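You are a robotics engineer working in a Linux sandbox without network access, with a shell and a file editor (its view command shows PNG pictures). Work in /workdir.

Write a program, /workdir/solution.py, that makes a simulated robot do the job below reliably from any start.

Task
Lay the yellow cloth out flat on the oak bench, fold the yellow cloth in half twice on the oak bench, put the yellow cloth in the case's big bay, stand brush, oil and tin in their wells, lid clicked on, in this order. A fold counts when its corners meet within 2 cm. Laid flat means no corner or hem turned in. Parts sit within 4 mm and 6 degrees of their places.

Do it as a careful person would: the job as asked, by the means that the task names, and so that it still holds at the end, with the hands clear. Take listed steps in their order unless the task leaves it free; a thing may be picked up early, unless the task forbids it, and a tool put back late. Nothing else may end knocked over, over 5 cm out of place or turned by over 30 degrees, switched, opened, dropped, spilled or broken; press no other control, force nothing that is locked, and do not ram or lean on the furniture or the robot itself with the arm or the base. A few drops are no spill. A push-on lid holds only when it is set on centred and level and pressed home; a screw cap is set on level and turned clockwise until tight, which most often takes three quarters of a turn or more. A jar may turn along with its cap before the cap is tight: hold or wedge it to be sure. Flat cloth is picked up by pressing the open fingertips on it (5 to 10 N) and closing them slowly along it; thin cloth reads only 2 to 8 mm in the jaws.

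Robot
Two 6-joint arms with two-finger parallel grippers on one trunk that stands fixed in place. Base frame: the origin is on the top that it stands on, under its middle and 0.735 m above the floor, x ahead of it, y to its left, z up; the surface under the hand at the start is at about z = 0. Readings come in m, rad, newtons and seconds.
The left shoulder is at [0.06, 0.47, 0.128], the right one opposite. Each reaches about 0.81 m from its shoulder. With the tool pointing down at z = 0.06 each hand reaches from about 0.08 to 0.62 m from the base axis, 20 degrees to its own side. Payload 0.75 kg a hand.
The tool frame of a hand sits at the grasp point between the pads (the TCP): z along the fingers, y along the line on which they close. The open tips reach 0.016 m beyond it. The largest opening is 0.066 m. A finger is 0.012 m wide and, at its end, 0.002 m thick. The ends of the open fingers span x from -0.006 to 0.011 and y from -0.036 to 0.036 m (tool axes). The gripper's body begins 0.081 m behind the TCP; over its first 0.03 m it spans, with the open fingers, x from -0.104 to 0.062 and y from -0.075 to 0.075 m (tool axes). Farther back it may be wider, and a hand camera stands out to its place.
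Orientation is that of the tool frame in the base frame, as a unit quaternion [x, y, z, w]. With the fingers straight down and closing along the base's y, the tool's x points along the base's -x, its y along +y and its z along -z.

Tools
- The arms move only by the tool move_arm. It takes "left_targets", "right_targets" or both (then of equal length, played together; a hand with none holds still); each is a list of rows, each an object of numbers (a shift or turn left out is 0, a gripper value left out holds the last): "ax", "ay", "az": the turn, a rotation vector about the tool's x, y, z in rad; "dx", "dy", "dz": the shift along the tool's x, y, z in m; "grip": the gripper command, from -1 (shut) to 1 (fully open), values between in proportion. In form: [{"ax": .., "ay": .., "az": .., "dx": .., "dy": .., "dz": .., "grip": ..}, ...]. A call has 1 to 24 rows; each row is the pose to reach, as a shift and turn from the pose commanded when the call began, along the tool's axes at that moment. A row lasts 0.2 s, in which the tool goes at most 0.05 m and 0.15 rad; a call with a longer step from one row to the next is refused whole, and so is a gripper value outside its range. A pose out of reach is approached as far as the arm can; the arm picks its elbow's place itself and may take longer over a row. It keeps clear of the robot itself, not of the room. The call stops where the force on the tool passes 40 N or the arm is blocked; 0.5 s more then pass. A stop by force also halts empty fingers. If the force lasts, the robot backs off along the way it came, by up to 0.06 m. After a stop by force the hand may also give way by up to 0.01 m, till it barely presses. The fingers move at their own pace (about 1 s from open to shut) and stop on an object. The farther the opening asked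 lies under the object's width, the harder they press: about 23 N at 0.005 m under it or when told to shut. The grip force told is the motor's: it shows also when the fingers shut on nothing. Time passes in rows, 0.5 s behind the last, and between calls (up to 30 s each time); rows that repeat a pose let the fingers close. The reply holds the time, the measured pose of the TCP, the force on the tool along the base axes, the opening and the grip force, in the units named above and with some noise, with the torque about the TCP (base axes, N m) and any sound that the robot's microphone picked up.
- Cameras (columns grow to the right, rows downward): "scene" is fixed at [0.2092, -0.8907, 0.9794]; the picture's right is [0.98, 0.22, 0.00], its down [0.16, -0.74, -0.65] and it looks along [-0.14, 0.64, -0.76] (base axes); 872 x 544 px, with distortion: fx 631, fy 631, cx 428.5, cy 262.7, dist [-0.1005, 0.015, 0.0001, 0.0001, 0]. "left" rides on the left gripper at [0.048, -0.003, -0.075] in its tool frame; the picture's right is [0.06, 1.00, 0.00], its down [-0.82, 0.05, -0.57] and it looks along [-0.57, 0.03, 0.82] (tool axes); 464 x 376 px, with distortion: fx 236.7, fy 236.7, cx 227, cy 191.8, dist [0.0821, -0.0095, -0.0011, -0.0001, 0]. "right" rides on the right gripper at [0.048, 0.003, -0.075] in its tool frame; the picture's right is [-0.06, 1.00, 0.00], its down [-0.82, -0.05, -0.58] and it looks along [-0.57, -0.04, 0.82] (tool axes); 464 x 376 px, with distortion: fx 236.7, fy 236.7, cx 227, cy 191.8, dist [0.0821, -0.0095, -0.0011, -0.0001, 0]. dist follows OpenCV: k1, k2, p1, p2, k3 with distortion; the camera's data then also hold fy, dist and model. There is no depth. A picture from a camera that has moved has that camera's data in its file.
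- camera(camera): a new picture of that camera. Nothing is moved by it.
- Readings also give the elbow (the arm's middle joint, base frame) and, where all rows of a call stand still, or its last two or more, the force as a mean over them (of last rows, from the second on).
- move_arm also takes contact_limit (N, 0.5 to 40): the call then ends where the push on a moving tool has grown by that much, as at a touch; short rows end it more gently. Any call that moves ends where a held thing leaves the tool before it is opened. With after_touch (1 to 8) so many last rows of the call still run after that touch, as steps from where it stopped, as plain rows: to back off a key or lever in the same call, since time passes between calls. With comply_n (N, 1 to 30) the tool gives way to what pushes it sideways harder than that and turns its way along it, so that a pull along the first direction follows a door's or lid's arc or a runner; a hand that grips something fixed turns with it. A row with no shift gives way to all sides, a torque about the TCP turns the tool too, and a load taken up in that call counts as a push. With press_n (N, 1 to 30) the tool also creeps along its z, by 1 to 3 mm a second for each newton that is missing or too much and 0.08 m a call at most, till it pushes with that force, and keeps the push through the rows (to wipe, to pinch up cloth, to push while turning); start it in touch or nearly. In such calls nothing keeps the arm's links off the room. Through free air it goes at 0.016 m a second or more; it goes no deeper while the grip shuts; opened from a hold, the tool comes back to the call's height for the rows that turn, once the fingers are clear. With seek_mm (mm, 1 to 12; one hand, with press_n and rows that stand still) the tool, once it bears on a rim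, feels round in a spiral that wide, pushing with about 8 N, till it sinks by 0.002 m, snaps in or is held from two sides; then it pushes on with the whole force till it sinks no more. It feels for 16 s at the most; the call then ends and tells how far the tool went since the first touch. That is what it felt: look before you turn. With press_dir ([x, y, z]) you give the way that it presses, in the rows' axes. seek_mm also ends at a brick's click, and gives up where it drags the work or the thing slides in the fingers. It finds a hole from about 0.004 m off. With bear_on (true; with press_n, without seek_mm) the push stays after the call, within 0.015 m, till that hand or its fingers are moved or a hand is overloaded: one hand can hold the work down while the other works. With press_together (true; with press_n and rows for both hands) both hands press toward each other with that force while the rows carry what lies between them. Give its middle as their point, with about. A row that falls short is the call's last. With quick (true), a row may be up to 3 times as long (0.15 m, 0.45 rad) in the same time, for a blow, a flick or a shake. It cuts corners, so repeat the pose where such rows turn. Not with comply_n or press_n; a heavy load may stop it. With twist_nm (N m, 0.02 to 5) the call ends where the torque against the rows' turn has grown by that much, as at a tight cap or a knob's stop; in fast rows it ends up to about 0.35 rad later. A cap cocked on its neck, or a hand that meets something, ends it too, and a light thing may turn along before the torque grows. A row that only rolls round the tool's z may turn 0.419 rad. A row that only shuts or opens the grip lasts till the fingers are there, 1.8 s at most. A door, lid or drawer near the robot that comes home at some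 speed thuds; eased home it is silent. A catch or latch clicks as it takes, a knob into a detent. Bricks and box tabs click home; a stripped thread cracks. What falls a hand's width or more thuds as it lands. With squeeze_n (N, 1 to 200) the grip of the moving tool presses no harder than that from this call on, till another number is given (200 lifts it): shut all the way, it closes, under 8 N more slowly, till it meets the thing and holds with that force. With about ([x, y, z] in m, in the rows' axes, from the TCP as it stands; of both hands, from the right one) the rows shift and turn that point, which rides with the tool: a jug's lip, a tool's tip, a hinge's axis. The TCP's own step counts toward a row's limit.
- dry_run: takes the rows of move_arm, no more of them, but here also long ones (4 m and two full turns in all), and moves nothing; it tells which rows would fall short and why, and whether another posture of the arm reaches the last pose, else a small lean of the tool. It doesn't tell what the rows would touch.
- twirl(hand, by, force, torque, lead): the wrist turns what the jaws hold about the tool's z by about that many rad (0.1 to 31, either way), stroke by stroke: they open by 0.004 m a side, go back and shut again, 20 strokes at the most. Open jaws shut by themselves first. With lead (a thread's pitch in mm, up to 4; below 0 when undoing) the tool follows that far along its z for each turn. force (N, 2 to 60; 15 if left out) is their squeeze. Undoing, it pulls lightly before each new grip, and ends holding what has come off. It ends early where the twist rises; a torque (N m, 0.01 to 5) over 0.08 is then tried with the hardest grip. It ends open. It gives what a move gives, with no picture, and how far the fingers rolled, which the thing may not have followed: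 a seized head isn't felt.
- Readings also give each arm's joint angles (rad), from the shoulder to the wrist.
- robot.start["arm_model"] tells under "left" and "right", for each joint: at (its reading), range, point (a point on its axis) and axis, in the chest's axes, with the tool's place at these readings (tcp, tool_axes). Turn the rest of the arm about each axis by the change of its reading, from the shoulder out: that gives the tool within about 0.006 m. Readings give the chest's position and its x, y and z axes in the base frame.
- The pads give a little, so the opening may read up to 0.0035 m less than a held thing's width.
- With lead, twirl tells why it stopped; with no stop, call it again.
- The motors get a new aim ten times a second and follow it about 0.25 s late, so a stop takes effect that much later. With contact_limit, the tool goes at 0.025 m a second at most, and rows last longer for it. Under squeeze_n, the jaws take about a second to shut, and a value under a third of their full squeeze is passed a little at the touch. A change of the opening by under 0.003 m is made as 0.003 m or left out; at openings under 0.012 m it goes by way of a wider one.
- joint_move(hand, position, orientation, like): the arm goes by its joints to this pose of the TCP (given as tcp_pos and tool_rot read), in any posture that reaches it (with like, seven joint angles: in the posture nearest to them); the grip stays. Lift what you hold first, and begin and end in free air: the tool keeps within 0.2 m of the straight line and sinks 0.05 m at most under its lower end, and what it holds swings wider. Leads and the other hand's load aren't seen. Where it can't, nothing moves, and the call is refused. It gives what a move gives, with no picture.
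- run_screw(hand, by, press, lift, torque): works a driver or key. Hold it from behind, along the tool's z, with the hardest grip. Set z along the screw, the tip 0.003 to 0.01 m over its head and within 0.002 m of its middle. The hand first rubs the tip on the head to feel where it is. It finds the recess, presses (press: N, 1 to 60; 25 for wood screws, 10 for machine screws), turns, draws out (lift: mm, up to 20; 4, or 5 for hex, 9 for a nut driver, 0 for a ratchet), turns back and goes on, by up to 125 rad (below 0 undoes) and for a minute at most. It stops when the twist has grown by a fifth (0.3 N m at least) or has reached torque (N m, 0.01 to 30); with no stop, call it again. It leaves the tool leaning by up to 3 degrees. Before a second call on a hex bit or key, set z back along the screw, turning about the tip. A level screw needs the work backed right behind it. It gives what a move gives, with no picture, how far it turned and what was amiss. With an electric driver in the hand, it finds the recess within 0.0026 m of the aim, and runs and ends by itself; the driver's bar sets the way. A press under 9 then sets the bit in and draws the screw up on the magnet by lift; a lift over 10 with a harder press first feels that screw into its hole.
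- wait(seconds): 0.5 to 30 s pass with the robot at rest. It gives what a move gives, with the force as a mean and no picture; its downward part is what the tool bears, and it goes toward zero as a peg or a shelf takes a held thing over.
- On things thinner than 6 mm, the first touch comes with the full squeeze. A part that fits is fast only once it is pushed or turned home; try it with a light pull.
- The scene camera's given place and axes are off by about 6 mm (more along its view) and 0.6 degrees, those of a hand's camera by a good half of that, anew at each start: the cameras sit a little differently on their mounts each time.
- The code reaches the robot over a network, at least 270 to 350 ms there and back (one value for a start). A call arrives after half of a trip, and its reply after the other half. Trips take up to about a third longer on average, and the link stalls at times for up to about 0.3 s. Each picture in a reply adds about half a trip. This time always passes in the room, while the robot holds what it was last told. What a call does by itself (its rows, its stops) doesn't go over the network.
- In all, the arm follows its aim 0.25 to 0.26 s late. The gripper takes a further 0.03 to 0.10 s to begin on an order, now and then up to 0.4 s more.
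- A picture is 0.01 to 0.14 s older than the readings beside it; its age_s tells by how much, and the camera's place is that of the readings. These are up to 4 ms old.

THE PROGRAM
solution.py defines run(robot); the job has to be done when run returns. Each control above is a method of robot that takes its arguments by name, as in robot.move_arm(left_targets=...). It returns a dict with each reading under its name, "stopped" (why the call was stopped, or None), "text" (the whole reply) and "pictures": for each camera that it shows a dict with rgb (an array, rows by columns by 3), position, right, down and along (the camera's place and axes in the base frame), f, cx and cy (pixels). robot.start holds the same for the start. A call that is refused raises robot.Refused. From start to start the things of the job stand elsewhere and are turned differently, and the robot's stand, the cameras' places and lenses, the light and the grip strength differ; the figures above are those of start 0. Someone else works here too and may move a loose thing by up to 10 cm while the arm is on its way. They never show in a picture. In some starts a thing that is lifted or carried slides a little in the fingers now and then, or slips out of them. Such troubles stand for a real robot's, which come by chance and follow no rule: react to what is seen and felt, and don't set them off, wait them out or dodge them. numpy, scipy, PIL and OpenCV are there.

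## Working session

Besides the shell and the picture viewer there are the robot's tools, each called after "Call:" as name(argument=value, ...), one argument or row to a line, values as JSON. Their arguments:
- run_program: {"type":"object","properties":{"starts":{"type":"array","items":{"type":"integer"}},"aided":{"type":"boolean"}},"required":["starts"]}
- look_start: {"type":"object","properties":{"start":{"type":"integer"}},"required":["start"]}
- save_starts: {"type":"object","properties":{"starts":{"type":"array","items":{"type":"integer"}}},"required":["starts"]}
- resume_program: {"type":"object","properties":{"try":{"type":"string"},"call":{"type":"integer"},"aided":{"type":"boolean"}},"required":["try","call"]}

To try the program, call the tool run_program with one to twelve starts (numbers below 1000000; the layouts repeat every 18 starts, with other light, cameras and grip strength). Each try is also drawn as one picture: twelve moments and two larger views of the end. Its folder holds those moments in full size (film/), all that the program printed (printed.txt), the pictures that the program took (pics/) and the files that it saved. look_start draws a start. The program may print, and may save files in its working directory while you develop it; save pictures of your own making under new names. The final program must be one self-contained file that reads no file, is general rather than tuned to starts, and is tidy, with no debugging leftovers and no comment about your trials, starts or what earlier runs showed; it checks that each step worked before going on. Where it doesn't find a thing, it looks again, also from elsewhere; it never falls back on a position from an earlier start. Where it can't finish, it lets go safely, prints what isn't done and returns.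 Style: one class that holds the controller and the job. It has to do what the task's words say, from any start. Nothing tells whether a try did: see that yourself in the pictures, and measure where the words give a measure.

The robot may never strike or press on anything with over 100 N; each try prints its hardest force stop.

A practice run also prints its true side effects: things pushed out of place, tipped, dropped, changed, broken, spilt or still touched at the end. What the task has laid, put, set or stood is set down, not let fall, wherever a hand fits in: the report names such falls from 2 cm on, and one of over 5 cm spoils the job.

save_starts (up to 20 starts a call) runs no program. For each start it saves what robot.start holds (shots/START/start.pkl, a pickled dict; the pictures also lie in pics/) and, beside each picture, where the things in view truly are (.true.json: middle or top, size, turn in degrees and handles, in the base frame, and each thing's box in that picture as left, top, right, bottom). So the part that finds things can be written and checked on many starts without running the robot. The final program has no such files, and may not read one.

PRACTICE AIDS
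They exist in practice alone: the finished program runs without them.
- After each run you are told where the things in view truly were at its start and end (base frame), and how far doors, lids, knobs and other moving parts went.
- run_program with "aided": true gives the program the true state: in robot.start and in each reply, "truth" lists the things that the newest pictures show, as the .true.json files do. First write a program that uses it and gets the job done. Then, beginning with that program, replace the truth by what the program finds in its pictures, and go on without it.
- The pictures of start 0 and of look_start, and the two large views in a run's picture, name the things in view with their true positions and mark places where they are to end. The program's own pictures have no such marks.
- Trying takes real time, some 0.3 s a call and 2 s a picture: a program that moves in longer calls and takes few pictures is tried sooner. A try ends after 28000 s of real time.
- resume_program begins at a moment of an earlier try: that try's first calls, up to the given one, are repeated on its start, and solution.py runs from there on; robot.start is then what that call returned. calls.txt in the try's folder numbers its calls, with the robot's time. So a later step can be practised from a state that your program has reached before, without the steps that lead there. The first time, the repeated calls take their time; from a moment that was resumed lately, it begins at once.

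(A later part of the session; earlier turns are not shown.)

```bash
cd /workdir/dev/parts; cat 00_head* 10_motion*
```

```text
"""Lay out and fold the cloth, then pack cloth, brush, oil and tin into the care case.

The joint readings are off by some degrees, so the program first calibrates both arms and all
cameras on the case. From then on every pose is the true pose of the middle between the fingertips.
"""
from itertools import combinations, product
from types import SimpleNamespace

import cv2
import numpy as np
from scipy.ndimage import gaussian_filter1d, map_coordinates, minimum_filter1d
from scipy.optimize import least_squares
from scipy.spatial.transform import Rotation

HANDS = ("left", "right")
UP = np.array([0.0, 0.0, 1.0])

# The robot.
TIP = np.array([0.003, 0.0, 0.016])  # middle between the fingertips, tool frame
OPEN = 0.066
FINGERS_DOWN = np.diag([-1.0, 1.0, -1.0])
VIEW_ANGLE = 0.38  # between the fingers' direction and the camera's best line of sight
ELBOW_LIMIT = 0.555  # the bench stands in a corner: an elbow's y stays under this
# Balls (x, y, z, radius; from the fingertips, tool axes) that enclose a gripper.
GRIPPER = np.array([[0, 0, -0.014, 0.018], [0.047, 0, -0.098, 0.018], [-0.085, 0, -0.125, 0.034], [-0.04, 0, -0.135, 0.025],
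                    [0, 0, -0.16, 0.04], [0, 0, -0.215, 0.045]]
                   + [[0, side * y, z, radius] for side in (1, -1) for y, z, radius in
                      ((0.022, -0.04, 0.026), (0.03, -0.075, 0.027), (0.052, -0.108, 0.028), (0.018, -0.112, 0.033))])
MAST_RADIUS = 0.05  # the trunk's mast stands on the origin
BACK_WALL = 0.61
# Spread of an arm's errors: joint offsets, base shift, turn and shift of the camera on its mount.
ARM_SPREAD = np.r_[np.radians([2, 1, 1, 3, 2, 2]), [0.005] * 3, [0.007] * 3, [0.004] * 3]
SCENE_SPREAD = np.r_[[0.012] * 3, [0.008] * 3]

# The case in its own frame: x points from the wells to the big bay.
CASE_HALF = (0.158, 0.114)
CASE_WALL, CASE_RIM, CASE_FLOOR, CASE_BLOCK = 0.004, 0.031, 0.004, 0.020
BAY_MIDDLE = np.array([0.047, 0.0, CASE_FLOOR])
WELLS = {"brush": (-0.1115, -0.068, 0.022), "oil": (-0.1115, -0.005, 0.016), "tin": (-0.1115, 0.065, 0.027)}

# The things: radius, height, and the height and width at which the fingertips take them.
THINGS = {"brush": SimpleNamespace(radius=0.021, height=0.064, hold=0.02, width=0.042),
          "oil": SimpleNamespace(radius=0.015, height=0.080, hold=0.03, width=0.030),
          "tin": SimpleNamespace(radius=0.026, height=0.025, hold=0.018, width=0.052),
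          "lid": SimpleNamespace(radius=0.0285, height=0.012, hold=0.003, width=0.057)}

# The cloth.
LAYER, PRESSED_LAYER = 0.002, 0.001  # its thickness
ROUNDS = 10  # of spreading and folding, at the most
CLOTH_SPOT = np.array([0.29, 0.045])  # the middle of the bench, where both hands reach
MAP_RANGE = ((-0.1, 0.63), (-0.42, 0.48))  # of the bench, mapped at 1 mm
# Hand positions (x, z) that lay hanging cloth down toward the robot and away from it; the hem is dragged straight first.
LAY_NEAR = ((0.55, 0.335), (0.52, 0.3), (0.39, 0.25), (0.31, 0.19), (0.22, 0.09), (0.17, 0.025), (0.145, 0.011))
LAY_FAR = ((0.11, 0.335), (0.125, 0.3), (0.25, 0.252), (0.32, 0.19), (0.405, 0.09), (0.45, 0.025), (0.475, 0.011))
CORNER_SPOTS = ((0.004, 0.004), (0.016, 0.012))  # where a released corner is pressed flat, forward and outward of the pinch
EDGE_SPOTS = ((0.008, 0.0), (0.022, 0.008), (0.034, 0.016))  # the same for an edge
# The folds: layers held, distance between the hands, where they turn back, the cloth's width, and how far the left hand ends
# behind and to the right of the corner beneath. The first fold leaves the upper layer a little to the left, because as the
# outer layer of the second fold it comes to lie short.
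FOLDS = (SimpleNamespace(layers=1, span=0.278, back=(0.145, 0.11), width=0.305, inset=(0.025, 0.006)),
         SimpleNamespace(layers=2, span=0.102, back=(0.15, -0.035), width=0.15, inset=(0.04, 0.024)))


class Unfinished(Exception):
    """A step could not be done."""


def turn(vector):
    """Rotation matrix of a rotation vector."""
    return cv2.Rodrigues(np.asarray(vector, float))[0]


def turn_of(matrix):
    """Rotation vector of a rotation matrix."""
    return Rotation.from_matrix(matrix).as_rotvec()


def about_y(angle):
    c, s = np.cos(angle), np.sin(angle)
    return np.array([[c, 0, s], [0, 1, 0], [-s, 0, c]])


def about_z(angle):
    c, s = np.cos(angle), np.sin(angle)
    return np.array([[c, -s, 0], [s, c, 0], [0, 0, 1]])


def unit(vector):
    vector = np.asarray(vector, float)
    return vector / (np.linalg.norm(vector, axis=-1, keepdims=True) + 1e-12)


def norm(vector):
    return np.linalg.norm(vector, axis=-1)


def heading(vector):
    return float(np.arctan2(vector[1], vector[0]))


def along(angle):
    return np.array([np.cos(angle), np.sin(angle)])


def wrap(angle):
    return (angle + np.pi) % (2 * np.pi) - np.pi


def at(xy, z):
    return np.array([xy[0], xy[1], z], float)


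def hand_down(yaw, lean=(0.0, 0.0)):
    """Fingers down and closing across `yaw`, which the camera faces; `lean` tips them that way (rad)."""
    return turn([lean[1], -lean[0], 0.0]) @ about_z(yaw) @ FINGERS_DOWN


def hand_viewing(tip, target, yaw):
    """A hand at `tip` whose camera has `target` in the clear part of its picture, short of the fingers."""
    way = np.asarray(target) - tip
    aside = VIEW_ANGLE - np.arctan2(0.048, norm(way) + 0.091)
    return hand_down(yaw, unit(way[:2]) * np.arctan2(norm(way[:2]), -way[2])) @ about_y(aside)


def project(view, points):
    """Pixels at which a view shows points of the base frame."""
    local = (np.asarray(points, float) - view.pos) @ view.rot
    depth = np.maximum(local[..., 2], 1e-3)
    x, y = local[..., 0] / depth, local[..., 1] / depth
    r2 = np.minimum(x * x + y * y, 3.0)
    k1, k2, p1, p2, k3 = view.dist
    radial = 1 + r2 * (k1 + r2 * (k2 + r2 * k3))
    u = x * radial + 2 * p1 * x * y + p2 * (r2 + 2 * x * x)
    v = y * radial + 2 * p2 * x * y + p1 * (r2 + 2 * y * y)
    return np.stack([view.lens[0, 0] * u + view.lens[0, 2], view.lens[1, 1] * v + view.lens[1, 2]], -1)


def on_plane(view, pixels, z):
    """Points at height z that a view shows at these pixels."""
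    flat = cv2.undistortPoints(np.asarray(pixels, float).reshape(-1, 1, 2), view.lens, view.dist).reshape(-1, 2)
    rays = np.c_[flat, np.ones(len(flat))] @ view.rot.T
    return view.pos + rays * ((z - view.pos[2]) / np.minimum(rays[:, 2], -1e-3))[:, None]


def sample(image, pixels, outside=0.0):
    return map_coordinates(image, [pixels[..., 1], pixels[..., 0]], order=1, cval=outside, output=np.float32)


def in_picture(view, pixels, margin=3):
    height, width = view.rgb.shape[:2]
    return ((pixels > margin) & (pixels < [width - 1 - margin, height - 1 - margin])).all(-1)


def grid(x_range, y_range, step, z):
    """Points of a level plane as an array [ix, iy, 3]."""
    x, y = np.meshgrid(np.arange(*x_range, step), np.arange(*y_range, step), indexing="ij")
    return np.stack([x, y, np.full_like(x, z)], -1)


def disc(radius):
    return cv2.getStructuringElement(cv2.MORPH_ELLIPSE, (2 * radius + 1, 2 * radius + 1))


def edge_line(start, end, outward, count):
    """Points along a straight edge, its direction there, and the way to its outer side."""
    points = np.linspace(start, end, count)
    return np.stack([points, np.tile(unit(np.subtract(end, start)), (count, 1)), np.tile(outward, (count, 1))])


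def edge_ring(middle, radius, count):
    """The same for a level circle."""
    angles = np.linspace(0, 2 * np.pi, count, endpoint=False)
    outward = np.c_[np.cos(angles), np.sin(angles), np.zeros(count)]
    return np.stack([middle + radius * outward, np.cross(UP, outward), outward])


def find_edges(view, edges, image, reach, least, gate=None):
    """Where `image` rises most toward the outer side of each model edge point, within `reach` pixels.

    Returns which points were found, their pixels and the edge normals in the picture.
    """
    points, tangents, outward = edges
    pixels = project(view, points)
    ways = unit(project(view, points + 1e-3 * tangents) - pixels)
    normals = np.c_[-ways[:, 1], ways[:, 0]]
    normals *= np.sign(((project(view, points + 1e-3 * outward) - pixels) * normals).sum(1))[:, None]
    steps = np.arange(-reach, reach + 0.1, 0.5)
    across = normals[:, None]
    spots = pixels[:, None] + across * steps[:, None]
    rise = (sample(image, spots + across) - sample(image, spots - across)) * in_picture(view, spots)
    if gate is not None:
        rise *= gate(spots, across)
    rows, best = np.arange(len(points)), rise.argmax(1)
    inner = np.clip(best, 1, len(steps) - 2)
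    before, peak, after = (rise[rows, inner + k] for k in (-1, 0, 1))
    shift = steps[inner] + 0.5 * np.clip(0.5 * (before - after) / np.minimum(before - 2 * peak + after, -1e-6), -1, 1)
    found = (best == inner) & (peak > least) & (before > 0) & (after > 0) & ((points - view.pos) @ view.rot[:, 2] > 0.02)
    return found, pixels + normals * shift[:, None], normals


def balls(tip, rotation):
    return tip + GRIPPER[:, :3] @ rotation.T


def hands_gap(one, another):
    """Clear distance between two grippers at these poses."""
    return (norm(balls(*one)[:, None] - balls(*another)) - GRIPPER[:, 3] - GRIPPER[:, 3:]).min()


def room_gap(tip, rotation):
    """Clear distance of a gripper from the mast and from the wall behind the bench."""
    middles = balls(tip, rotation)
    return (np.minimum(norm(middles[:, :2]) - MAST_RADIUS, BACK_WALL - middles[:, 0]) - GRIPPER[:, 3]).min()


def finger_points(tip, rotation, opening):
    """Points on the outer sides of the fingers."""
    outline = np.array([[x, side * (opening / 2 + y), z] for side in (1, -1) for x in (-0.006, 0.006)
                        for y, z in ((0.002, 0.0), (0.014, -0.011), (0.026, -0.021), (0.036, -0.03), (0.045, -0.038))])
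    return tip + outline @ rotation.T


def other(hand):
    return HANDS[hand == "left"]


def map_points(cells):
    """Base-frame x, y of (row, column) cells of the bench's map."""
    return np.asarray(cells) * 0.001 + [MAP_RANGE[0][0], MAP_RANGE[1][0]]


def resample(outline, step=0.001):
    """A closed outline with evenly spaced points."""
    closed = np.vstack([outline, outline[:1]])
    run = np.r_[0, np.cumsum(norm(np.diff(closed, axis=0)))]
    even = np.arange(0, run[-1], step)
    return np.c_[np.interp(even, run, closed[:, 0]), np.interp(even, run, closed[:, 1])]


def tip_angles(outline, reach):
    """Inner angle at each point of an anticlockwise outline, between the points `reach` steps before and after."""
    ahead, behind = np.roll(outline, -reach, 0) - outline, np.roll(outline, reach, 0) - outline
    return np.arctan2(cross(ahead, behind), (ahead * behind).sum(1)) % (2 * np.pi)


def cloth_tip(point, inward, layers=1, pointed=True, score=0.0):
    """A place on the cloth's outline to pinch at, with the outer finger coming down `outside` beyond it."""
    return SimpleNamespace(point=point, inward=inward, layers=layers, pointed=pointed, score=score,
                           opening=0.042 if layers == 1 else 0.054, outside=0.01 if layers == 1 else 0.008)


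def cross(a, b):
    return a[..., 0] * b[..., 1] - a[..., 1] * b[..., 0]


class Job:
    """The controller and the job."""

    def __init__(self, robot):
        self.robot = robot
        self.reading = robot.start
        self.arms = {hand: self.describe_arm(hand) for hand in HANDS}
        self.errors = {"left": np.zeros(15), "right": np.zeros(15), "scene": np.zeros(6)}
        self.sightings = []
        self.wood = {}
        self.case = None
        self.places = {}
        self.feet = {}
        self.done = []
        self.missed = []
        self.chance = np.random.default_rng(0)
        self.last_round = SimpleNamespace(points=[], edge=False, area=0.0)
        self.floor = dict.fromkeys(HANDS, 0.0)

    # ------------------------------------------------------------------ kinematics

    def describe_arm(self, hand):
        """Link sizes, joint ranges, camera mount and command state of one arm."""
        model = self.robot.start["arm_model"][hand]
        points = np.array(model["point"])
        sense = np.sign(model["axis"][0][2])
        upper = points[3] - points[1]
        crank = np.arcsin(upper[:2] @ along(sense * model["at"][0]) / norm(upper)) - model["at"][1]
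        zero = np.array([0, crank, -crank, 0, 0, 0])
        position, rotation = self.read_tool(hand)
        picture = self.robot.start["pictures"][hand]
        camera_axes = np.column_stack([picture["right"], picture["down"], picture["along"]])
        return SimpleNamespace(
            shoulder=points[1] + self.robot.start["chest position"],
            links=(norm(upper), norm(points[5] - points[3]), norm(model["tcp"] - points[5])),
            signs=np.array([sense, 1, 1, sense, 1, sense]),
            zero=zero,
            limits=np.array(model["range"])[[0, 1, 3, 4, 5, 6]] + zero[:, None],
            mount=(rotation.T @ (picture["position"] - position), turn(turn_of(rotation.T @ camera_axes))),
            command=(position, rotation),
            drift=np.zeros(6),
            goal=None,
        )

    def read_tool(self, hand):
        rotation = Rotation.from_quat(self.reading[f"{hand}_tool_rot"]).as_matrix()
        return np.array(self.reading[f"{hand}_tcp_pos"]), rotation

    def forward(self, hand, angles):
        """TCP pose at these joint angles."""
        arm = self.arms[hand]
        waist = about_z(angles[0])
        upper, fore = waist @ about_y(angles[1]), waist @ about_y(angles[1] + angles[2])
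        tool = fore @ about_z(angles[3]) @ about_y(angles[4]) @ about_z(angles[5])
        return arm.shoulder + np.column_stack([upper[:, 2], fore[:, 2], tool[:, 2]]) @ arm.links, tool

    def inverse(self, hand, position, rotation):
        """Joint angles for a TCP pose, elbow up and wrist unflipped."""
        arm = self.arms[hand]
        upper, fore, tool = arm.links
        wrist = position - tool * rotation[:, 2] - arm.shoulder
        waist = heading(wrist)
        elbow = np.arccos(np.clip((wrist @ wrist - upper**2 - fore**2) / (2 * upper * fore), -1, 1))
        lift = np.arctan2(norm(wrist[:2]), wrist[2]) - np.arctan2(fore * np.sin(elbow), upper + fore * np.cos(elbow))
        rest = (about_z(waist) @ about_y(lift + elbow)).T @ rotation
        return np.array([waist, lift, elbow, np.arctan2(rest[1, 2], rest[0, 2]),
                         np.arccos(np.clip(rest[2, 2], -1, 1)), np.arctan2(rest[2, 1], -rest[2, 0])])

    def true_tool(self, hand, angles, errors):
        position, rotation = self.forward(hand, angles + errors[:6])
        return position + errors[6:9], rotation

    def pose(self, hand):
        """True pose of the fingertips."""
        position, rotation = self.true_tool(hand, self.inverse(hand, *self.read_tool(hand)), self.errors[hand])
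        return position + rotation @ TIP, rotation

    def angles_for(self, hand, tip, rotation):
        """Joint readings at which the fingertips truly have this pose."""
        errors = self.errors[hand]
        return self.inverse(hand, tip - rotation @ TIP - errors[6:9], rotation) - errors[:6]

    def slack(self, hand, tip, rotation):
        """How far (rad) this pose keeps the joints from their ends, the arm from a stretch, the elbow from the room."""
        arm = self.arms[hand]
        angles = self.angles_for(hand, tip, rotation)
        elbow = arm.shoulder[1] + arm.links[0] * np.sin(angles[0]) * np.sin(angles[1])
        return min((angles - arm.limits[:, 0]).min(), (arm.limits[:, 1] - angles).min(),
                   angles[2] - 0.3, angles[4] - 0.2, 1.7 - abs(angles[3]), (ELBOW_LIMIT - elbow) / arm.links[0] + 0.05)

    def reachable(self, hand, tip, rotation, margin=0.1):
        """This rotation, leant to or from the shoulder as far as the arm needs it to hold the fingertips there."""
        axis = np.cross(unit(at(np.asarray(tip)[:2] - self.arms[hand].shoulder[:2], 0.0)), UP)
        best = (-np.inf, rotation)
        for lean, side in product(np.arange(0, 1.0, 0.05), (1, -1)):
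            leant = turn(side * lean * axis) @ rotation
            best = max(best, (self.slack(hand, tip, leant), leant), key=lambda entry: entry[0])
            if best[0] > margin:
                break
        return best[1]

    def upright(self, hand, tip, yaw, lean=(0.0, 0.0)):
        """Fingers as nearly down as the arm can hold them there."""
        return self.reachable(hand, tip, hand_down(yaw, lean))

    def opening(self, hand):
        return self.reading[f"{hand}_opening"]

    # ------------------------------------------------------------------ motion

    def call(self, control, **arguments):
        reply = getattr(self.robot, control)(**arguments)
        if "left_tcp_pos" in reply:
            self.reading = reply
        return reply

    def between(self, hand, start, end, count):
        """`count` poses on the straight way from one pose to another; big turns follow the joints."""
        first, last = self.angles_for(hand, *start), self.angles_for(hand, *end)
        change = turn_of(start[1].T @ end[1])
        poses = []
        for share in np.arange(1, count + 1) / count:
            if abs(last[5] - first[5]) > 2.0 or norm(change) > 2.0:
                rotation = self.true_tool(hand, first + share * (last - first), self.errors[hand])[1]
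            else:
                rotation = start[1] @ turn(share * change)
            poses.append((start[0] + share * (end[0] - start[0]), rotation))
        return poses

    def rows_needed(self, hand, start, end, step):
        rotations = [start[1]] + [rotation for _, rotation in self.between(hand, start, end, 6)]
        sweep = 6 * max(norm(turn_of(a.T @ b)) for a, b in zip(rotations, rotations[1:]))
        return max(1, int(np.ceil(max(norm(end[0] - start[0]) / step, sweep / 0.125))))

    def command_for(self, hand, angles, before):
        """Pose to command so that the soft joints, coming from `before`, end at `angles`."""
        arm = self.arms[hand]
        arm.drift = np.clip(arm.drift + (angles - before) / 0.004, -1, 1)
        out = np.sin(angles[1])
        sag = np.array([0, 0.013 + 0.014 * out, 0.007, 0, 0, 0])
        friction = np.array([0.002, 0.011 + 0.007 * out, 0.005, 0.001, 0.002, 0.002])
        return self.forward(hand, angles - sag + friction * arm.drift)

    def move(self, ways, step=0.04, free=True, **options):
        """Take the hands together through waypoints: {hand: [(tip, rotation[, opening]), ...]}.

        `free` says that nothing holds the hands back, so what they end off by is fed into the next move.
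        Returns why the move stopped early, or None.
        """
        poses = {hand: [self.pose(hand)] for hand in ways}
        openings = {hand: [] for hand in ways}
        for points in zip(*ways.values()):
            ends = {hand: (np.asarray(point[0], float), point[1]) for hand, point in zip(ways, points)}
            count = max(self.rows_needed(hand, poses[hand][-1], ends[hand], step) for hand in ways)
            for hand, point in zip(ways, points):
                poses[hand] += self.between(hand, poses[hand][-1], ends[hand], count)
                openings[hand] += [point[2] if len(point) > 2 else None] * count
        commands = {}
        for hand in ways:
            angles = [self.angles_for(hand, *pose) for pose in poses[hand]]
            commands[hand] = [(*self.command_for(hand, now, before), opening)
                              for before, now, opening in zip(angles, angles[1:], openings[hand])]
            self.arms[hand].goal = poses[hand][-1]
        stopped = self.send(commands, **options)
        if free and not stopped:
            for hand in ways:
                arm = self.arms[hand]
                off = self.pose(hand)[0] - arm.goal[0]
                if norm(off) < 0.03:
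                    arm.command = (arm.command[0] + 0.7 * off, arm.command[1])
        return stopped

    def send(self, commands, **options):
        """Play commanded TCP poses {hand: [(position, rotation, opening), ...]} as rows of move_arm."""
        rows = {hand: [] for hand in commands}
        last = {hand: self.arms[hand].command for hand in commands}
        for targets in zip(*commands.values()):
            changes = {hand: (target[0] - last[hand][0], turn_of(last[hand][1].T @ target[1]))
                       for hand, target in zip(commands, targets)}
            count = max(int(max(norm(shift) / 0.048, norm(spin) / 0.145)) + 1 for shift, spin in changes.values())
            for hand, target in zip(commands, targets):
                shift, spin = changes[hand]
                rows[hand] += [(last[hand][0] + shift * k / count, last[hand][1] @ turn(spin * k / count), target[2])
                               for k in range(1, count + 1)]
                last[hand] = target[:2]
        total = len(next(iter(rows.values())))
        size = int(np.ceil(total / np.ceil(total / 22)))
        for first in range(0, total, size):
            part = {hand: rows[hand][first:first + size] for hand in rows}
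            reply = self.call("move_arm", **options,
                              **{f"{hand}_targets": [self.row(hand, *row) for row in part[hand]] for hand in part})
            for hand in part:
                self.track_command(hand, part[hand], reply)
            if reply["stopped"] or "hand out of reach" in reply["text"]:
                return reply["stopped"] or "out of reach"
        return None

    def row(self, hand, position, rotation, opening):
        origin, axes = self.arms[hand].command
        values = np.r_[axes.T @ (position - origin), turn_of(axes.T @ rotation)]
        row = dict(zip(("dx", "dy", "dz", "ax", "ay", "az"), values.tolist()))
        if opening is not None:
            row["grip"] = float(np.clip(2 * opening / OPEN - 1, -1, 1))
        return row

    def track_command(self, hand, rows, reply):
        """Keep track of the commanded pose, which the readings do not tell."""
        arm = self.arms[hand]
        if f"{hand} hand out of reach" in reply["text"]:
            arm.command = self.read_tool(hand)
        elif reply["stopped"]:
            position, rotation = self.read_tool(hand)
            corners = [arm.command] + [row[:2] for row in rows]
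            passed = [(a[0] + share * (b[0] - a[0]), a[1] @ turn(share * turn_of(a[1].T @ b[1])))
                      for a, b in zip(corners, corners[1:]) for share in np.linspace(0, 1, 9)]
            nearest = min(passed, key=lambda pose: norm(pose[0] - position) + 0.1 * norm(turn_of(pose[1].T @ rotation)))
            arm.command = nearest if norm(nearest[0] - position) < 0.02 else (position, rotation)
        else:
            arm.command = rows[-1][:2]

    def go(self, hand, *points, **options):
        """One hand through waypoints."""
        return self.move({hand: list(points)}, **options)

    def route(self, hand, start, end, height):
        """Waypoints from one pose to another: up to `height`, round the shoulder, and down."""
        shoulder = self.arms[hand].shoulder[:2]
        ways = [tip[:2] - shoulder for tip, _ in (start, end)]
        first, last = (np.array([norm(way), heading(way), max(tip[2], height)]) for way, (tip, _) in zip(ways, (start, end)))
        count = max(1, int(np.ceil(max(norm(ways[1] - ways[0]) / 0.12, abs(last[1] - first[1]) / 0.35))))
        points = []
        for (radius, angle, z), (_, turned) in zip(np.linspace(first, last, count + 1),
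                                                   [start] + self.between(hand, start, end, count)):
            point = at(shoulder + radius * along(angle), z)
            points.append((point, self.reachable(hand, point, turned, 0.05)))
        return points[int(start[0][2] > height - 0.005):len(points) - int(end[0][2] > height - 0.005)] + [end]

    def things_gap(self, tip, rotation, opening, spare=None):
        """Clear distance of a gripper from the case and from the things on the bench, but for `spare`."""
        points = np.vstack([balls(tip, rotation)[1:], finger_points(tip, rotation, opening)])
        radii = np.r_[GRIPPER[1:, 3], np.zeros(len(points) - len(GRIPPER) + 1)]
        gaps = [np.maximum(norm(points[:, :2] - foot[:2]) - THINGS[name].radius, points[:, 2] - foot[2] - THINGS[name].height)
                for name, foot in self.feet.items() if name != spare]
        if self.case is not None:
            local = np.abs((points - at(self.case, 0.0)) @ about_z(self.case[2]))
            outside = (local[:, :2] - CASE_HALF).max(1)
            gaps.append(np.minimum(np.maximum(np.abs(outside + CASE_WALL / 2) - CASE_WALL / 2, points[:, 2] - CASE_RIM),
                                   np.maximum(outside, points[:, 2] - CASE_FLOOR)))
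        return min(((gap - radii).min() for gap in gaps), default=1.0)

    def way_gap(self, hand, points):
        """Least clearance of a hand, once under way, along these waypoints."""
        there = self.pose(other(hand))
        poses = [self.pose(hand)]
        for point in points:
            poses += self.between(hand, poses[-1], point, 3)
        return min(min(hands_gap(pose, there) - 0.01, room_gap(*pose), self.things_gap(*pose, OPEN),
                       self.slack(hand, *pose) + 0.01) for pose in poses[1:])

    def travel(self, hand, tip, rotation, opening=None, height=0.14, **options):
        """One hand to a pose, over whatever stands on the bench and round the other hand."""
        start, end = self.pose(hand), (np.asarray(tip, float), rotation)
        way = self.route(hand, start, end, height)
        gap = self.way_gap(hand, way)
        wanted = min(0.012, self.way_gap(hand, [start]), hands_gap(end, self.pose(other(hand))) - 0.01,
                     room_gap(*end), self.things_gap(*end, OPEN)) - 0.003
        for reach, rise, angle in product((0.07, 0.14), (0.02, 0.1), np.arange(8) * np.pi / 4):
            if gap >= wanted:
                break
            shift = at(reach * along(angle), rise)
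            leave, arrive = (start[0] + shift, start[1]), (end[0] + shift, end[1])
            for detour in ([leave] + self.route(hand, leave, end, height), self.route(hand, start, arrive, height) + [end]):
                gap, way = max((gap, way), (self.way_gap(hand, detour), detour), key=lambda entry: entry[0])
        if gap < wanted:
            self.note("tight way", hand, round(gap, 3), start[0], end[0], np.min([[hands_gap(p, self.pose(other(hand))), room_gap(*p), self.things_gap(*p, OPEN), self.slack(hand, *p)] for p in way], axis=0), self.angles_for(hand, *start), self.angles_for(hand, *end))
        return self.go(hand, *[(*point, opening) for point in way], **options)

    def settle(self, *hands, within=0.001, tries=3):
        """Trim the hands onto their goals."""
        for _ in range(tries):
            off = [hand for hand in hands if norm(self.pose(hand)[0] - self.arms[hand].goal[0]) > within]
            if not off:
                return
            self.move({hand: [self.arms[hand].goal] for hand in off})

    def set_jaws(self, hands, openings, **options):
        """Run the jaws through these openings while the hands keep their commanded poses."""
        return self.send({hand: [(*self.arms[hand].command, opening) for opening in openings] for hand in hands},
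                         **options)

    def sync(self, hand):
        """Make the commanded pose known by a joint move to where the hand is."""
        arm = self.arms[hand]
        position, rotation = self.read_tool(hand)
        joints = np.insert((self.inverse(hand, position, rotation) - arm.zero) * arm.signs, 2, 0.0)
        try:
            self.call("joint_move", hand=hand, position=position.tolist(),
                      orientation=Rotation.from_matrix(rotation).as_quat().tolist(), like=joints.tolist())
        except self.robot.Refused:
            pass
        arm.command = (position, rotation)
        arm.goal = self.pose(hand)
```

```bash
cd /workdir/dev/parts; cat 20_calib* 30_cloth_see*
```

```text
    # ------------------------------------------------------------------ pictures

    def look(self, camera):
        """A new view: the picture, its colours against those of the bench, and the camera's true pose."""
        picture = self.call("camera", camera=camera)["pictures"][camera]
        return self.make_view(camera, picture)

    def make_view(self, camera, picture):
        axes = np.column_stack([picture["right"], picture["down"], picture["along"]])
        view = SimpleNamespace(
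            camera=camera, rgb=np.asarray(picture["rgb"]), dist=np.array(picture.get("dist", np.zeros(5)), float),
            lens=np.array([[picture["f"], 0, picture["cx"]], [0, picture.get("fy", picture["f"]), picture["cy"]],
                           [0, 0, 1]], float),
            given=(np.array(picture["position"], float), turn(turn_of(axes))))
        if camera in HANDS:
            offset, mount = self.arms[camera].mount
            rotation = view.given[1] @ mount.T
            view.angles = self.inverse(camera, view.given[0] - rotation @ offset, rotation)
            view.opening = self.opening(camera)
        self.locate(view, self.errors[camera])
        self.colour(view)
        return view

    def locate(self, view, errors):
        """Set a view's camera pose for these calibration errors."""
        if view.camera in HANDS:
            offset, mount = self.arms[view.camera].mount
            view.tool = position, rotation = self.true_tool(view.camera, view.angles, errors)
            view.pos = position + rotation @ (offset + errors[12:15])
            view.rot = rotation @ turn(errors[9:12]) @ mount
        else:
            view.pos, view.rot = view.given[0] + errors[3:], turn(errors[:3]) @ view.given[1]

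    def colour(self, view):
        """Add maps of brightness, redness and yellowness relative to the bench's wood, and of the robot."""
        smooth = cv2.GaussianBlur(view.rgb.astype(np.float32), (0, 0), 0.7)
        red, green, blue = np.moveaxis(np.log(smooth + 6), -1, 0)
        fingers = self.finger_mask(view) if view.camera in HANDS else np.zeros(red.shape, np.uint8)
        bench = project(view, grid((0.0, 0.55), (-0.5, 0.55), 0.005, 0.0).reshape(-1, 3))
        bench = bench[in_picture(view, bench) & (sample(fingers, bench) == 0)]
        tones = np.c_[sample(red - green, bench), sample(green - blue, bench), sample(green, bench)]
        if view.camera not in self.wood:
            self.wood[view.camera] = np.median(tones[(tones[:, 0] > 0.15) & (tones[:, 1] < 0.75)], axis=0)
        wood = self.wood[view.camera].copy()
        tones = tones[(np.abs(tones[:, :2] - wood[:2]) < [0.08, 0.12]).all(1)]
        if len(tones) > 50:
            wood[2] = np.median(tones[:, 2])
        view.light = smooth[..., 1] / np.exp(wood[2])
        view.redness, view.yellowness = red - green - wood[0], green - blue - wood[1]
        view.case_red = ((view.redness - view.yellowness > 0.3) & (view.redness > 0.06)).astype(np.uint8)
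        grey = (view.light < 0.75) & (view.redness < -0.1) & (view.yellowness < -0.12)
        view.robot = cv2.dilate(cv2.morphologyEx(grey.astype(np.uint8), cv2.MORPH_OPEN, disc(1)), disc(2)) | fingers

    def finger_mask(self, view):
        """The part of a hand camera's picture that its own fingers cover."""
        mask = np.zeros(view.rgb.shape[:2], np.uint8)
        position, rotation = view.tool
        for side in (-1, 1):
            outline = np.array([[0.008, 0.045, -0.022], [0.008, 0.0255, -0.005], [0.008, 0.002, 0.016],
                                [0.008, 0, 0.016], [-0.0019, 0, 0.016], [-0.0079, 0, -0.02], [-0.0135, 0, -0.054],
                                [-0.0135, 0.03, -0.054], [0.0, 0.06, -0.04]])
            outline[:, 1] = side * (outline[:, 1] + view.opening / 2)
            points = np.vstack([np.linspace(a, b, 4) for a, b in zip(outline, outline[1:])])
            cv2.fillPoly(mask, [np.round(project(view, position + points @ rotation.T)).astype(np.int32)], 1)
        if view.opening < 0.01:
            cv2.fillConvexPoly(mask, cv2.convexHull(cv2.findNonZero(mask)), 1)
        return cv2.dilate(mask, disc(3))

    # ------------------------------------------------------------------ calibration

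    def from_case(self, points, case=None):
        """Base-frame position of points given in the case's frame."""
        x, y, yaw = self.case if case is None else case
        return np.asarray(points) @ about_z(yaw).T + [x, y, 0.0]

    def case_edges(self, view):
        """Borders of the case's red parts as this view sees them, in the case's frame."""
        eye = (view.pos - at(self.case, 0.0)) @ about_z(self.case[2])
        long, wide = CASE_HALF
        inner_long, inner_wide = long - CASE_WALL, wide - CASE_WALL
        edges = []
        for side in (1, -1):
            z = 0.0 if side * eye[0] > long else CASE_RIM
            edges.append(edge_line([side * long, -0.1, z], [side * long, 0.1, z], [side, 0, 0], 20))
            z = 0.0 if side * eye[1] > wide else CASE_RIM
            edges.append(edge_line([-0.145, side * wide, z], [0.145, side * wide, z], [0, side, 0], 28))
            z = (CASE_FLOOR if side > 0 else CASE_BLOCK) if side * eye[0] < inner_long else CASE_RIM
            edges.append(edge_line([side * inner_long, -0.085, z], [side * inner_long, 0.085, z], [-side, 0, 0], 16))
            for start, end, floor, count in ((-0.03, 0.13, CASE_FLOOR, 16), (-0.14, -0.08, CASE_BLOCK, 6)):
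                z = floor if side * eye[1] < inner_wide else CASE_RIM
                edges.append(edge_line([start, side * inner_wide, z], [end, side * inner_wide, z], [0, -side, 0], count))
        edges += [edge_ring(np.array([x, y, CASE_BLOCK]), radius, 24) for x, y, radius in WELLS.values()]
        return np.concatenate(edges, axis=1)

    def sight_case(self, view, reach):
        """Match the case's edges in a view."""
        def gate(spots, across):
            clear = sample(view.robot, spots) < 0.3
            if reach > 4:
                inside = np.maximum.reduce([sample(view.case_red, spots - k * across) for k in (2, 4, 7)])
                return clear & (inside > 0.5) & (sample(view.case_red, spots + 3 * across) < 0.5)
            return clear

        local = self.case_edges(view)
        edges = local @ about_z(self.case[2]).T
        edges[0] = self.from_case(local[0])
        found, pixels, normals = find_edges(view, edges, view.light, reach, 0.05, gate)
        return SimpleNamespace(view=view, thing="case", points=local[0][found], pixels=pixels[found],
                               normals=normals[found])

    def sight_fingers(self, view, reach):
        """Match the outline of the open fingertips, which ties the camera to the gripper."""
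        edges = []
        for side in (-1, 1):
            y = side * view.opening / 2
            edges += [edge_line([0.006, y, 0.016], [0.0001, y, 0.016], [0, -side, 0], 6),
                      edge_line([-0.0025, y, 0.0124], [-0.0079, y, -0.02], [0, -side, 0], 10),
                      edge_line([0.008, y + side * 0.0055, 0.01285], [0.008, y + side * 0.0255, -0.005], [0, 0, 1], 8)]
        local = np.concatenate(edges, axis=1)
        position, rotation = view.tool
        edges = local @ rotation.T
        edges[0] += position
        found, pixels, normals = find_edges(view, edges, np.minimum(view.light, 1.0), reach, 0.08)
        return SimpleNamespace(view=view, thing="fingers", points=local[0][found], pixels=pixels[found],
                               normals=normals[found])

    def misfit(self, sighting, case, places):
        """Pixel distances between the edges found in a sighting and those of the model."""
        if sighting.thing == "case":
            points = self.from_case(sighting.points, case)
        elif sighting.thing == "fingers":
            points = sighting.view.tool[0] + sighting.points @ sighting.view.tool[1].T
        else:
            points = sighting.points + at(places[sighting.thing], 0.0)
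        return ((project(sighting.view, points) - sighting.pixels) * sighting.normals).sum(1)

    def adjust(self, sightings, tolerance=1.0, rounds=8):
        """Fit the errors of arms and cameras, and the places of the things seen, to these sightings."""
        cameras = [camera for camera in self.errors if any(s.view.camera == camera for s in sightings)]
        things = [thing for thing in self.places if any(s.thing == thing for s in sightings)]
        start = [self.case] + [self.errors[camera] for camera in cameras] + [self.places[thing] for thing in things]
        spread = np.concatenate([[0.05, 0.05, 0.2]] + [ARM_SPREAD if c in HANDS else SCENE_SPREAD for c in cameras]
                                + [[0.05, 0.05]] * len(things))
        expected = np.concatenate([self.case] + [0 * self.errors[c] for c in cameras] + [self.places[t] for t in things])
        cuts = np.cumsum([len(part) for part in start])[:-1]

        def unpack(values):
            case, *rest = np.split(values, cuts)
            return case, dict(zip(cameras, rest)), dict(zip(things, rest[len(cameras):]))

        def residuals(values):
            case, errors, places = unpack(values)
            parts = [2.0 * (values - expected) / spread]
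            for sighting in sightings:
                self.locate(sighting.view, errors[sighting.view.camera])
                off = self.misfit(sighting, case, places) / tolerance
                parts.append(np.sign(off) * np.sqrt(np.log1p(off**2)))
            return np.concatenate(parts)

        values = least_squares(residuals, np.concatenate(start), x_scale=spread, max_nfev=rounds).x
        self.case, errors, places = unpack(values)
        self.errors.update(errors)
        self.places.update(places)
        for sighting in sightings:
            self.locate(sighting.view, self.errors[sighting.view.camera])

    def match_case(self, view, reaches):
        """Find the case's edges in a view whose pose is still rough, by a fit of that camera alone."""
        guess = (view.pos, view.rot)
        best = None
        tilts = [(0, 0)] + [(a, b) for a in (-0.07, 0, 0.07) for b in (-0.07, 0, 0.07) if (a or b) and reaches[0] > 20]
        for tilt in tilts:
            change = np.r_[guess[1] @ [*tilt, 0.0], np.zeros(3)]

            def residuals(values, sighting=None, weight=1.0):
                view.pos, view.rot = guess[0] + values[3:], turn(values[:3]) @ guess[1]
                if sighting:
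                    return np.r_[self.misfit(sighting, self.case, None), weight * values / np.repeat([0.06, 0.02], 3)]

            for reach in reaches:
                residuals(change)
                sighting = self.sight_case(view, reach)
                fit = least_squares(residuals, change, loss="cauchy", f_scale=max(0.5, reach / 6), x_scale=0.01,
                                    args=(sighting, reach / 4), max_nfev=12)
                change = fit.x
            good = np.abs(fit.fun[:-6]) < 1.2
            if best is None or good.sum() > len(best.points):
                best = sighting
                best.points, best.pixels, best.normals = sighting.points[good], sighting.pixels[good], sighting.normals[good]
        view.pos, view.rot = guess
        return best

    def spot_case(self, view):
        """Rough pose of the case from the red that a view shows, or None."""
        step = 0.004
        points = grid((-0.3, 0.8), (-0.75, 0.8), step, CASE_BLOCK)
        pixels = project(view, points)
        red = sample(view.case_red, pixels)
        seen = in_picture(view, pixels) & (sample(view.robot, pixels) < 0.5)
        evidence = (seen * (red - 0.15)).astype(np.float32)
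        offsets = grid((-0.22, 0.221), (-0.22, 0.221), step, 0.0)
        best = (0.0, None)
        for yaw in np.radians(np.arange(0, 360, 4)):
            local = offsets @ about_z(yaw)
            border = np.max(np.abs(local[..., :2]) - CASE_HALF, axis=-1)
            pattern = np.where(np.abs(border + 0.002) < 0.009, 1.0, np.where(border < 0.03, -0.3, 0.0))
            for x, y, radius in WELLS.values():
                pattern[norm(local[..., :2] - [x, y]) < radius] = 1.0
            scores = cv2.matchTemplate(evidence, pattern.astype(np.float32), cv2.TM_CCORR)
            ix, iy = np.unravel_index(scores.argmax(), scores.shape)
            if scores[ix, iy] > best[0]:
                best = (scores[ix, iy], np.r_[points[ix, iy, :2] + 0.22, wrap(yaw)])
        return best[1] if best[0] > 250 else None

    def aim(self, hand, tip, target, yaw):
        """Aim a hand's camera from `tip` at `target`, as near to this yaw as the joints allow."""
        tip = np.asarray(tip, float)
        for shift in (0.0, 0.3, -0.3, 0.6, -0.6):
            rotation = hand_viewing(tip, target, yaw + shift)
            if self.slack(hand, tip, rotation) > 0.05:
                return not self.travel(hand, tip, rotation, OPEN, height=0.1)
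        return False

    def calibrate_on(self, hand, stations):
        """Look at the case from these (tip, target, yaw) and refit the calibration after each view."""
        used = 0
        for tip, target, yaw in stations:
            if not self.aim(hand, tip, target, yaw):
                continue
            self.call("wait", seconds=0.5)
            view = self.look(hand)
            if not used:
                for reach in (14, 8, 3):
                    fingers = self.sight_fingers(view, reach)
                    self.adjust([fingers], tolerance=reach / 3)
                self.sightings.append(fingers)
                self.colour(view)
            sighting = self.match_case(view, (30, 15, 8, 4, 3) if used < 2 else (15, 8, 4, 3))
            if len(sighting.points) > 60:
                used += 1
                self.sightings += [sighting, self.sight_fingers(view, 3)]
                self.adjust(self.sightings, tolerance=6.0, rounds=4)
                self.adjust(self.sightings, rounds=5)
        if used < 3:
            raise Unfinished(f"the {hand} arm could not be calibrated on the case")

    def calibrate(self):
        for hand in HANDS:
            self.sync(hand)
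        self.park(*HANDS)
        view = self.look("scene")
        self.case = self.spot_case(view)
        if self.case is None:
            raise Unfinished("the case was not found")
        self.sightings.append(self.match_case(view, (12, 8, 4, 3)))
        self.adjust(self.sightings, tolerance=4.0)
        self.adjust(self.sightings)
        yaw = self.case[2]
        spot = self.from_case
        self.calibrate_on("right", [(spot([0.0, 0, 0.23]), spot([-0.02, 0, 0]), yaw),
                                    (spot([-0.11, 0, 0.10]), spot([-0.10, 0, 0]), yaw),
                                    (spot([-0.09, -0.02, 0.12]), spot([-0.09, 0.01, 0]), yaw + 1.5),
                                    (spot([0.14, 0.0, 0.18]), spot([0.02, 0, 0]), yaw + 2.6),
                                    (spot([0.14, 0.15, 0.2]), spot([0.12, 0.12, 0]), yaw - 1.9),
                                    (spot([-0.05, 0.22, 0.16]), spot([-0.04, 0.18, 0]), yaw - 1.3)])
        self.park("right")
        self.calibrate_on("left", [(spot([0.0, 0.2, 0.2]), spot([0.0, 0.0, 0]), yaw - 1.57),
                                   (spot([-0.07, 0.18, 0.11]), spot([-0.04, 0.04, 0]), yaw - 0.9),
                                   (spot([0.14, 0.27, 0.16]), spot([0.0, 0.02, 0]), yaw - 2.3),
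                                   (spot([0.05, 0.4, 0.25]), spot([0.02, 0.15, 0]), yaw - 1.4),
                                   (spot([-0.05, 0.44, 0.15]), spot([-0.02, 0.25, 0]), yaw - 1.4)])

    def park(self, *hands):
        """Take hands to their own ends of the bench, out of the other's way and of the scene camera's."""
        for hand in hands:
            yaw = -0.3 * (hand == "right")
            tip = at(self.arms[hand].shoulder[:2] + 0.36 * along(yaw), 0.22)
            if norm(self.pose(hand)[0] - tip) > 0.02:
                self.travel(hand, tip, hand_down(yaw))

    # ------------------------------------------------------------------ seeing the cloth

    def map_cloth(self, views, z=0.003):
        """The cloth's outline from above, as these views show it, or None."""
        points = grid(*MAP_RANGE, 0.001, z)
        total, weights, close = (np.zeros(points.shape[:2], np.float32) for _ in range(3))
        for view in views:
            pixels = project(view, points)
            rays = view.pos - points
            steep = rays[..., 2] / norm(rays)
            seen = in_picture(view, pixels) & (sample(view.robot, pixels) < 0.5) & (rays @ view.rot[:, 2] < 0)
            weight = seen * steep**8 / rays[..., 2] ** 3
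            total += weight * sample(view.yellowness - view.redness, pixels)
            weights += weight
            if view.camera in HANDS:
                close = np.maximum(close, seen * steep)
        yellow = total / (weights + 1e-9)
        count, labels = cv2.connectedComponents(cv2.morphologyEx((yellow > 0.34).astype(np.uint8), cv2.MORPH_OPEN, disc(1)))
        strong = np.bincount(labels[yellow > 0.55], minlength=count)
        strong[0] = 0
        if strong.max() < 3000:
            return None
        parts = np.isin(labels, np.flatnonzero((strong > 150) & (strong > 0.4 * np.bincount(labels.ravel()))))
        joined = cv2.morphologyEx((parts | (labels == strong.argmax())).astype(np.uint8), cv2.MORPH_CLOSE, disc(3))
        border = max(cv2.findContours(joined, cv2.RETR_EXTERNAL, cv2.CHAIN_APPROX_NONE)[0], key=cv2.contourArea)
        mask = cv2.fillPoly(np.zeros_like(joined), [border], 1)
        outline = resample(gaussian_filter1d(map_points(border[:, 0, ::-1]), 1.2, axis=0, mode="wrap"))
        area = cross(outline, np.roll(outline, -1, 0)).sum() / 2
        rim = cv2.morphologyEx(mask, cv2.MORPH_GRADIENT, disc(8))
        return SimpleNamespace(outline=outline if area > 0 else outline[::-1], area=abs(area), mask=mask, views=views,
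                               middle=map_points(np.argwhere(mask).mean(0)), unseen=rim & (close < 0.8))

    def look_down(self, hand, spot, height):
        """A view of a spot from above it; the other hand makes room."""
        tip = at(spot, height)
        toward = heading(spot - self.arms[hand].shoulder[:2])
        choices = [(tip - at(back * along(toward), 0.0), toward + shift) for back in np.arange(0.0, 0.25, 0.03)
                   for shift in (0.0, 0.8, -0.8)]
        poses = [(point, hand_viewing(point, at(spot, 0.0), yaw)) for point, yaw in choices]
        pose = next((pose for pose in poses if self.slack(hand, *pose) > 0.05 and room_gap(*pose) > 0.01), None)
        if pose is None:
            return None
        self.make_room(other(hand), pose)
        self.travel(hand, *pose, OPEN)
        return self.look(hand)

    def make_room(self, hand, pose):
        """Park this hand if it is near a pose that the other one is to take."""
        if hands_gap(self.pose(hand), pose) < 0.12 or norm(self.pose(hand)[0][:2] - pose[0][:2]) < 0.3:
            self.park(hand)

    def survey_cloth(self, spot=None, z=0.003):
        """Map the cloth, looking down on it until all of its outline is seen."""
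        views = [self.look("scene")]
        cloth = self.map_cloth(views, z)
        spots = [cloth.middle] if spot is None and cloth else [] if spot is None else [spot]
        spots += [CLOTH_SPOT + [0.0, y] for y in (0.0, 0.2, -0.2)]
        for _ in range(6):
            hand = "left" if spots[0][1] > -0.03 else "right"
            view = self.look_down(hand, spots.pop(0), 0.27)
            views += [view] if view else []
            cloth = self.map_cloth(views, z)
            if cloth:
                count, _, stats, middles = cv2.connectedComponentsWithStats(cloth.unseen)
                if count == 1 or stats[1:, 4].max() < 150:
                    break
                spots = [map_points(middles[1 + stats[1:, 4].argmax(), ::-1])]
            elif not spots:
                break
        if cloth is None:
            raise Unfinished("the cloth was not found")
        return cloth

    def cloth_tips(self, cloth):
        """Tips of the outline: place, way inward, and how much each looks like a true corner."""
        outline = cloth.outline
        fine, middle, coarse = (tip_angles(outline, reach) for reach in (7, 15, 30))
        blend = fine + middle + 0.5 * coarse
        tips = []
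        for k in np.flatnonzero((blend == minimum_filter1d(blend, 41, mode="wrap")) & (middle < 2.6)):
            ahead, behind = (unit(outline[(k + step) % len(outline)] - outline[k]) for step in (28, -28))
            inward = heading(ahead) + coarse[k] / 2
            score = -2.0 * max(0, fine[k] - 1.8) - 1.5 * max(0, middle[k] - 1.75) - max(0, abs(coarse[k] - 1.55) - 0.25)
            tips.append(cloth_tip(outline[k], wrap(inward), pointed=middle[k] < 2.1, score=score))
        return tips

    def fit_box(self, cloth):
        """The outline as a four-sided figure: its corners, and how far the outline strays from it."""
        outline = cloth.outline
        corners = cv2.boxPoints(cv2.minAreaRect((outline * 1000).astype(np.float32))).astype(float) / 1000
        if cross(corners[1] - corners[0], corners[2] - corners[1]) < 0:
            corners = corners[::-1]
        marks = [int(norm(outline - corner).argmin()) for corner in corners]
        lines, bulge = [], 0.0
        for start, end in zip(marks, np.roll(marks, -1)):
            side = np.roll(outline, -start, 0)[:(end - start) % len(outline)]
            if len(side) < 40:
                return None
            line = cv2.fitLine(side[12:-12].astype(np.float32), cv2.DIST_L1, 0, 1e-4, 1e-4).ravel().astype(float)
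            lines.append((line[2:], line[:2]))
            bulge = max(bulge, np.abs(cross(line[:2], side[12:-12] - line[2:])).max())
        corners = np.array([p + d * cross(q - p, e) / (cross(d, e) + 1e-9)
                            for (p, d), (q, e) in zip(lines, lines[-1:] + lines[:-1])])
        return SimpleNamespace(corners=corners, tips=outline[marks], bulge=bulge,
                               sides=norm(np.roll(corners, -1, 0) - corners),
                               blunt=np.array([norm(outline - corner).min() for corner in corners]),
                               points=minimum_filter1d(tip_angles(outline, 10), 13, mode="wrap")[marks])
```

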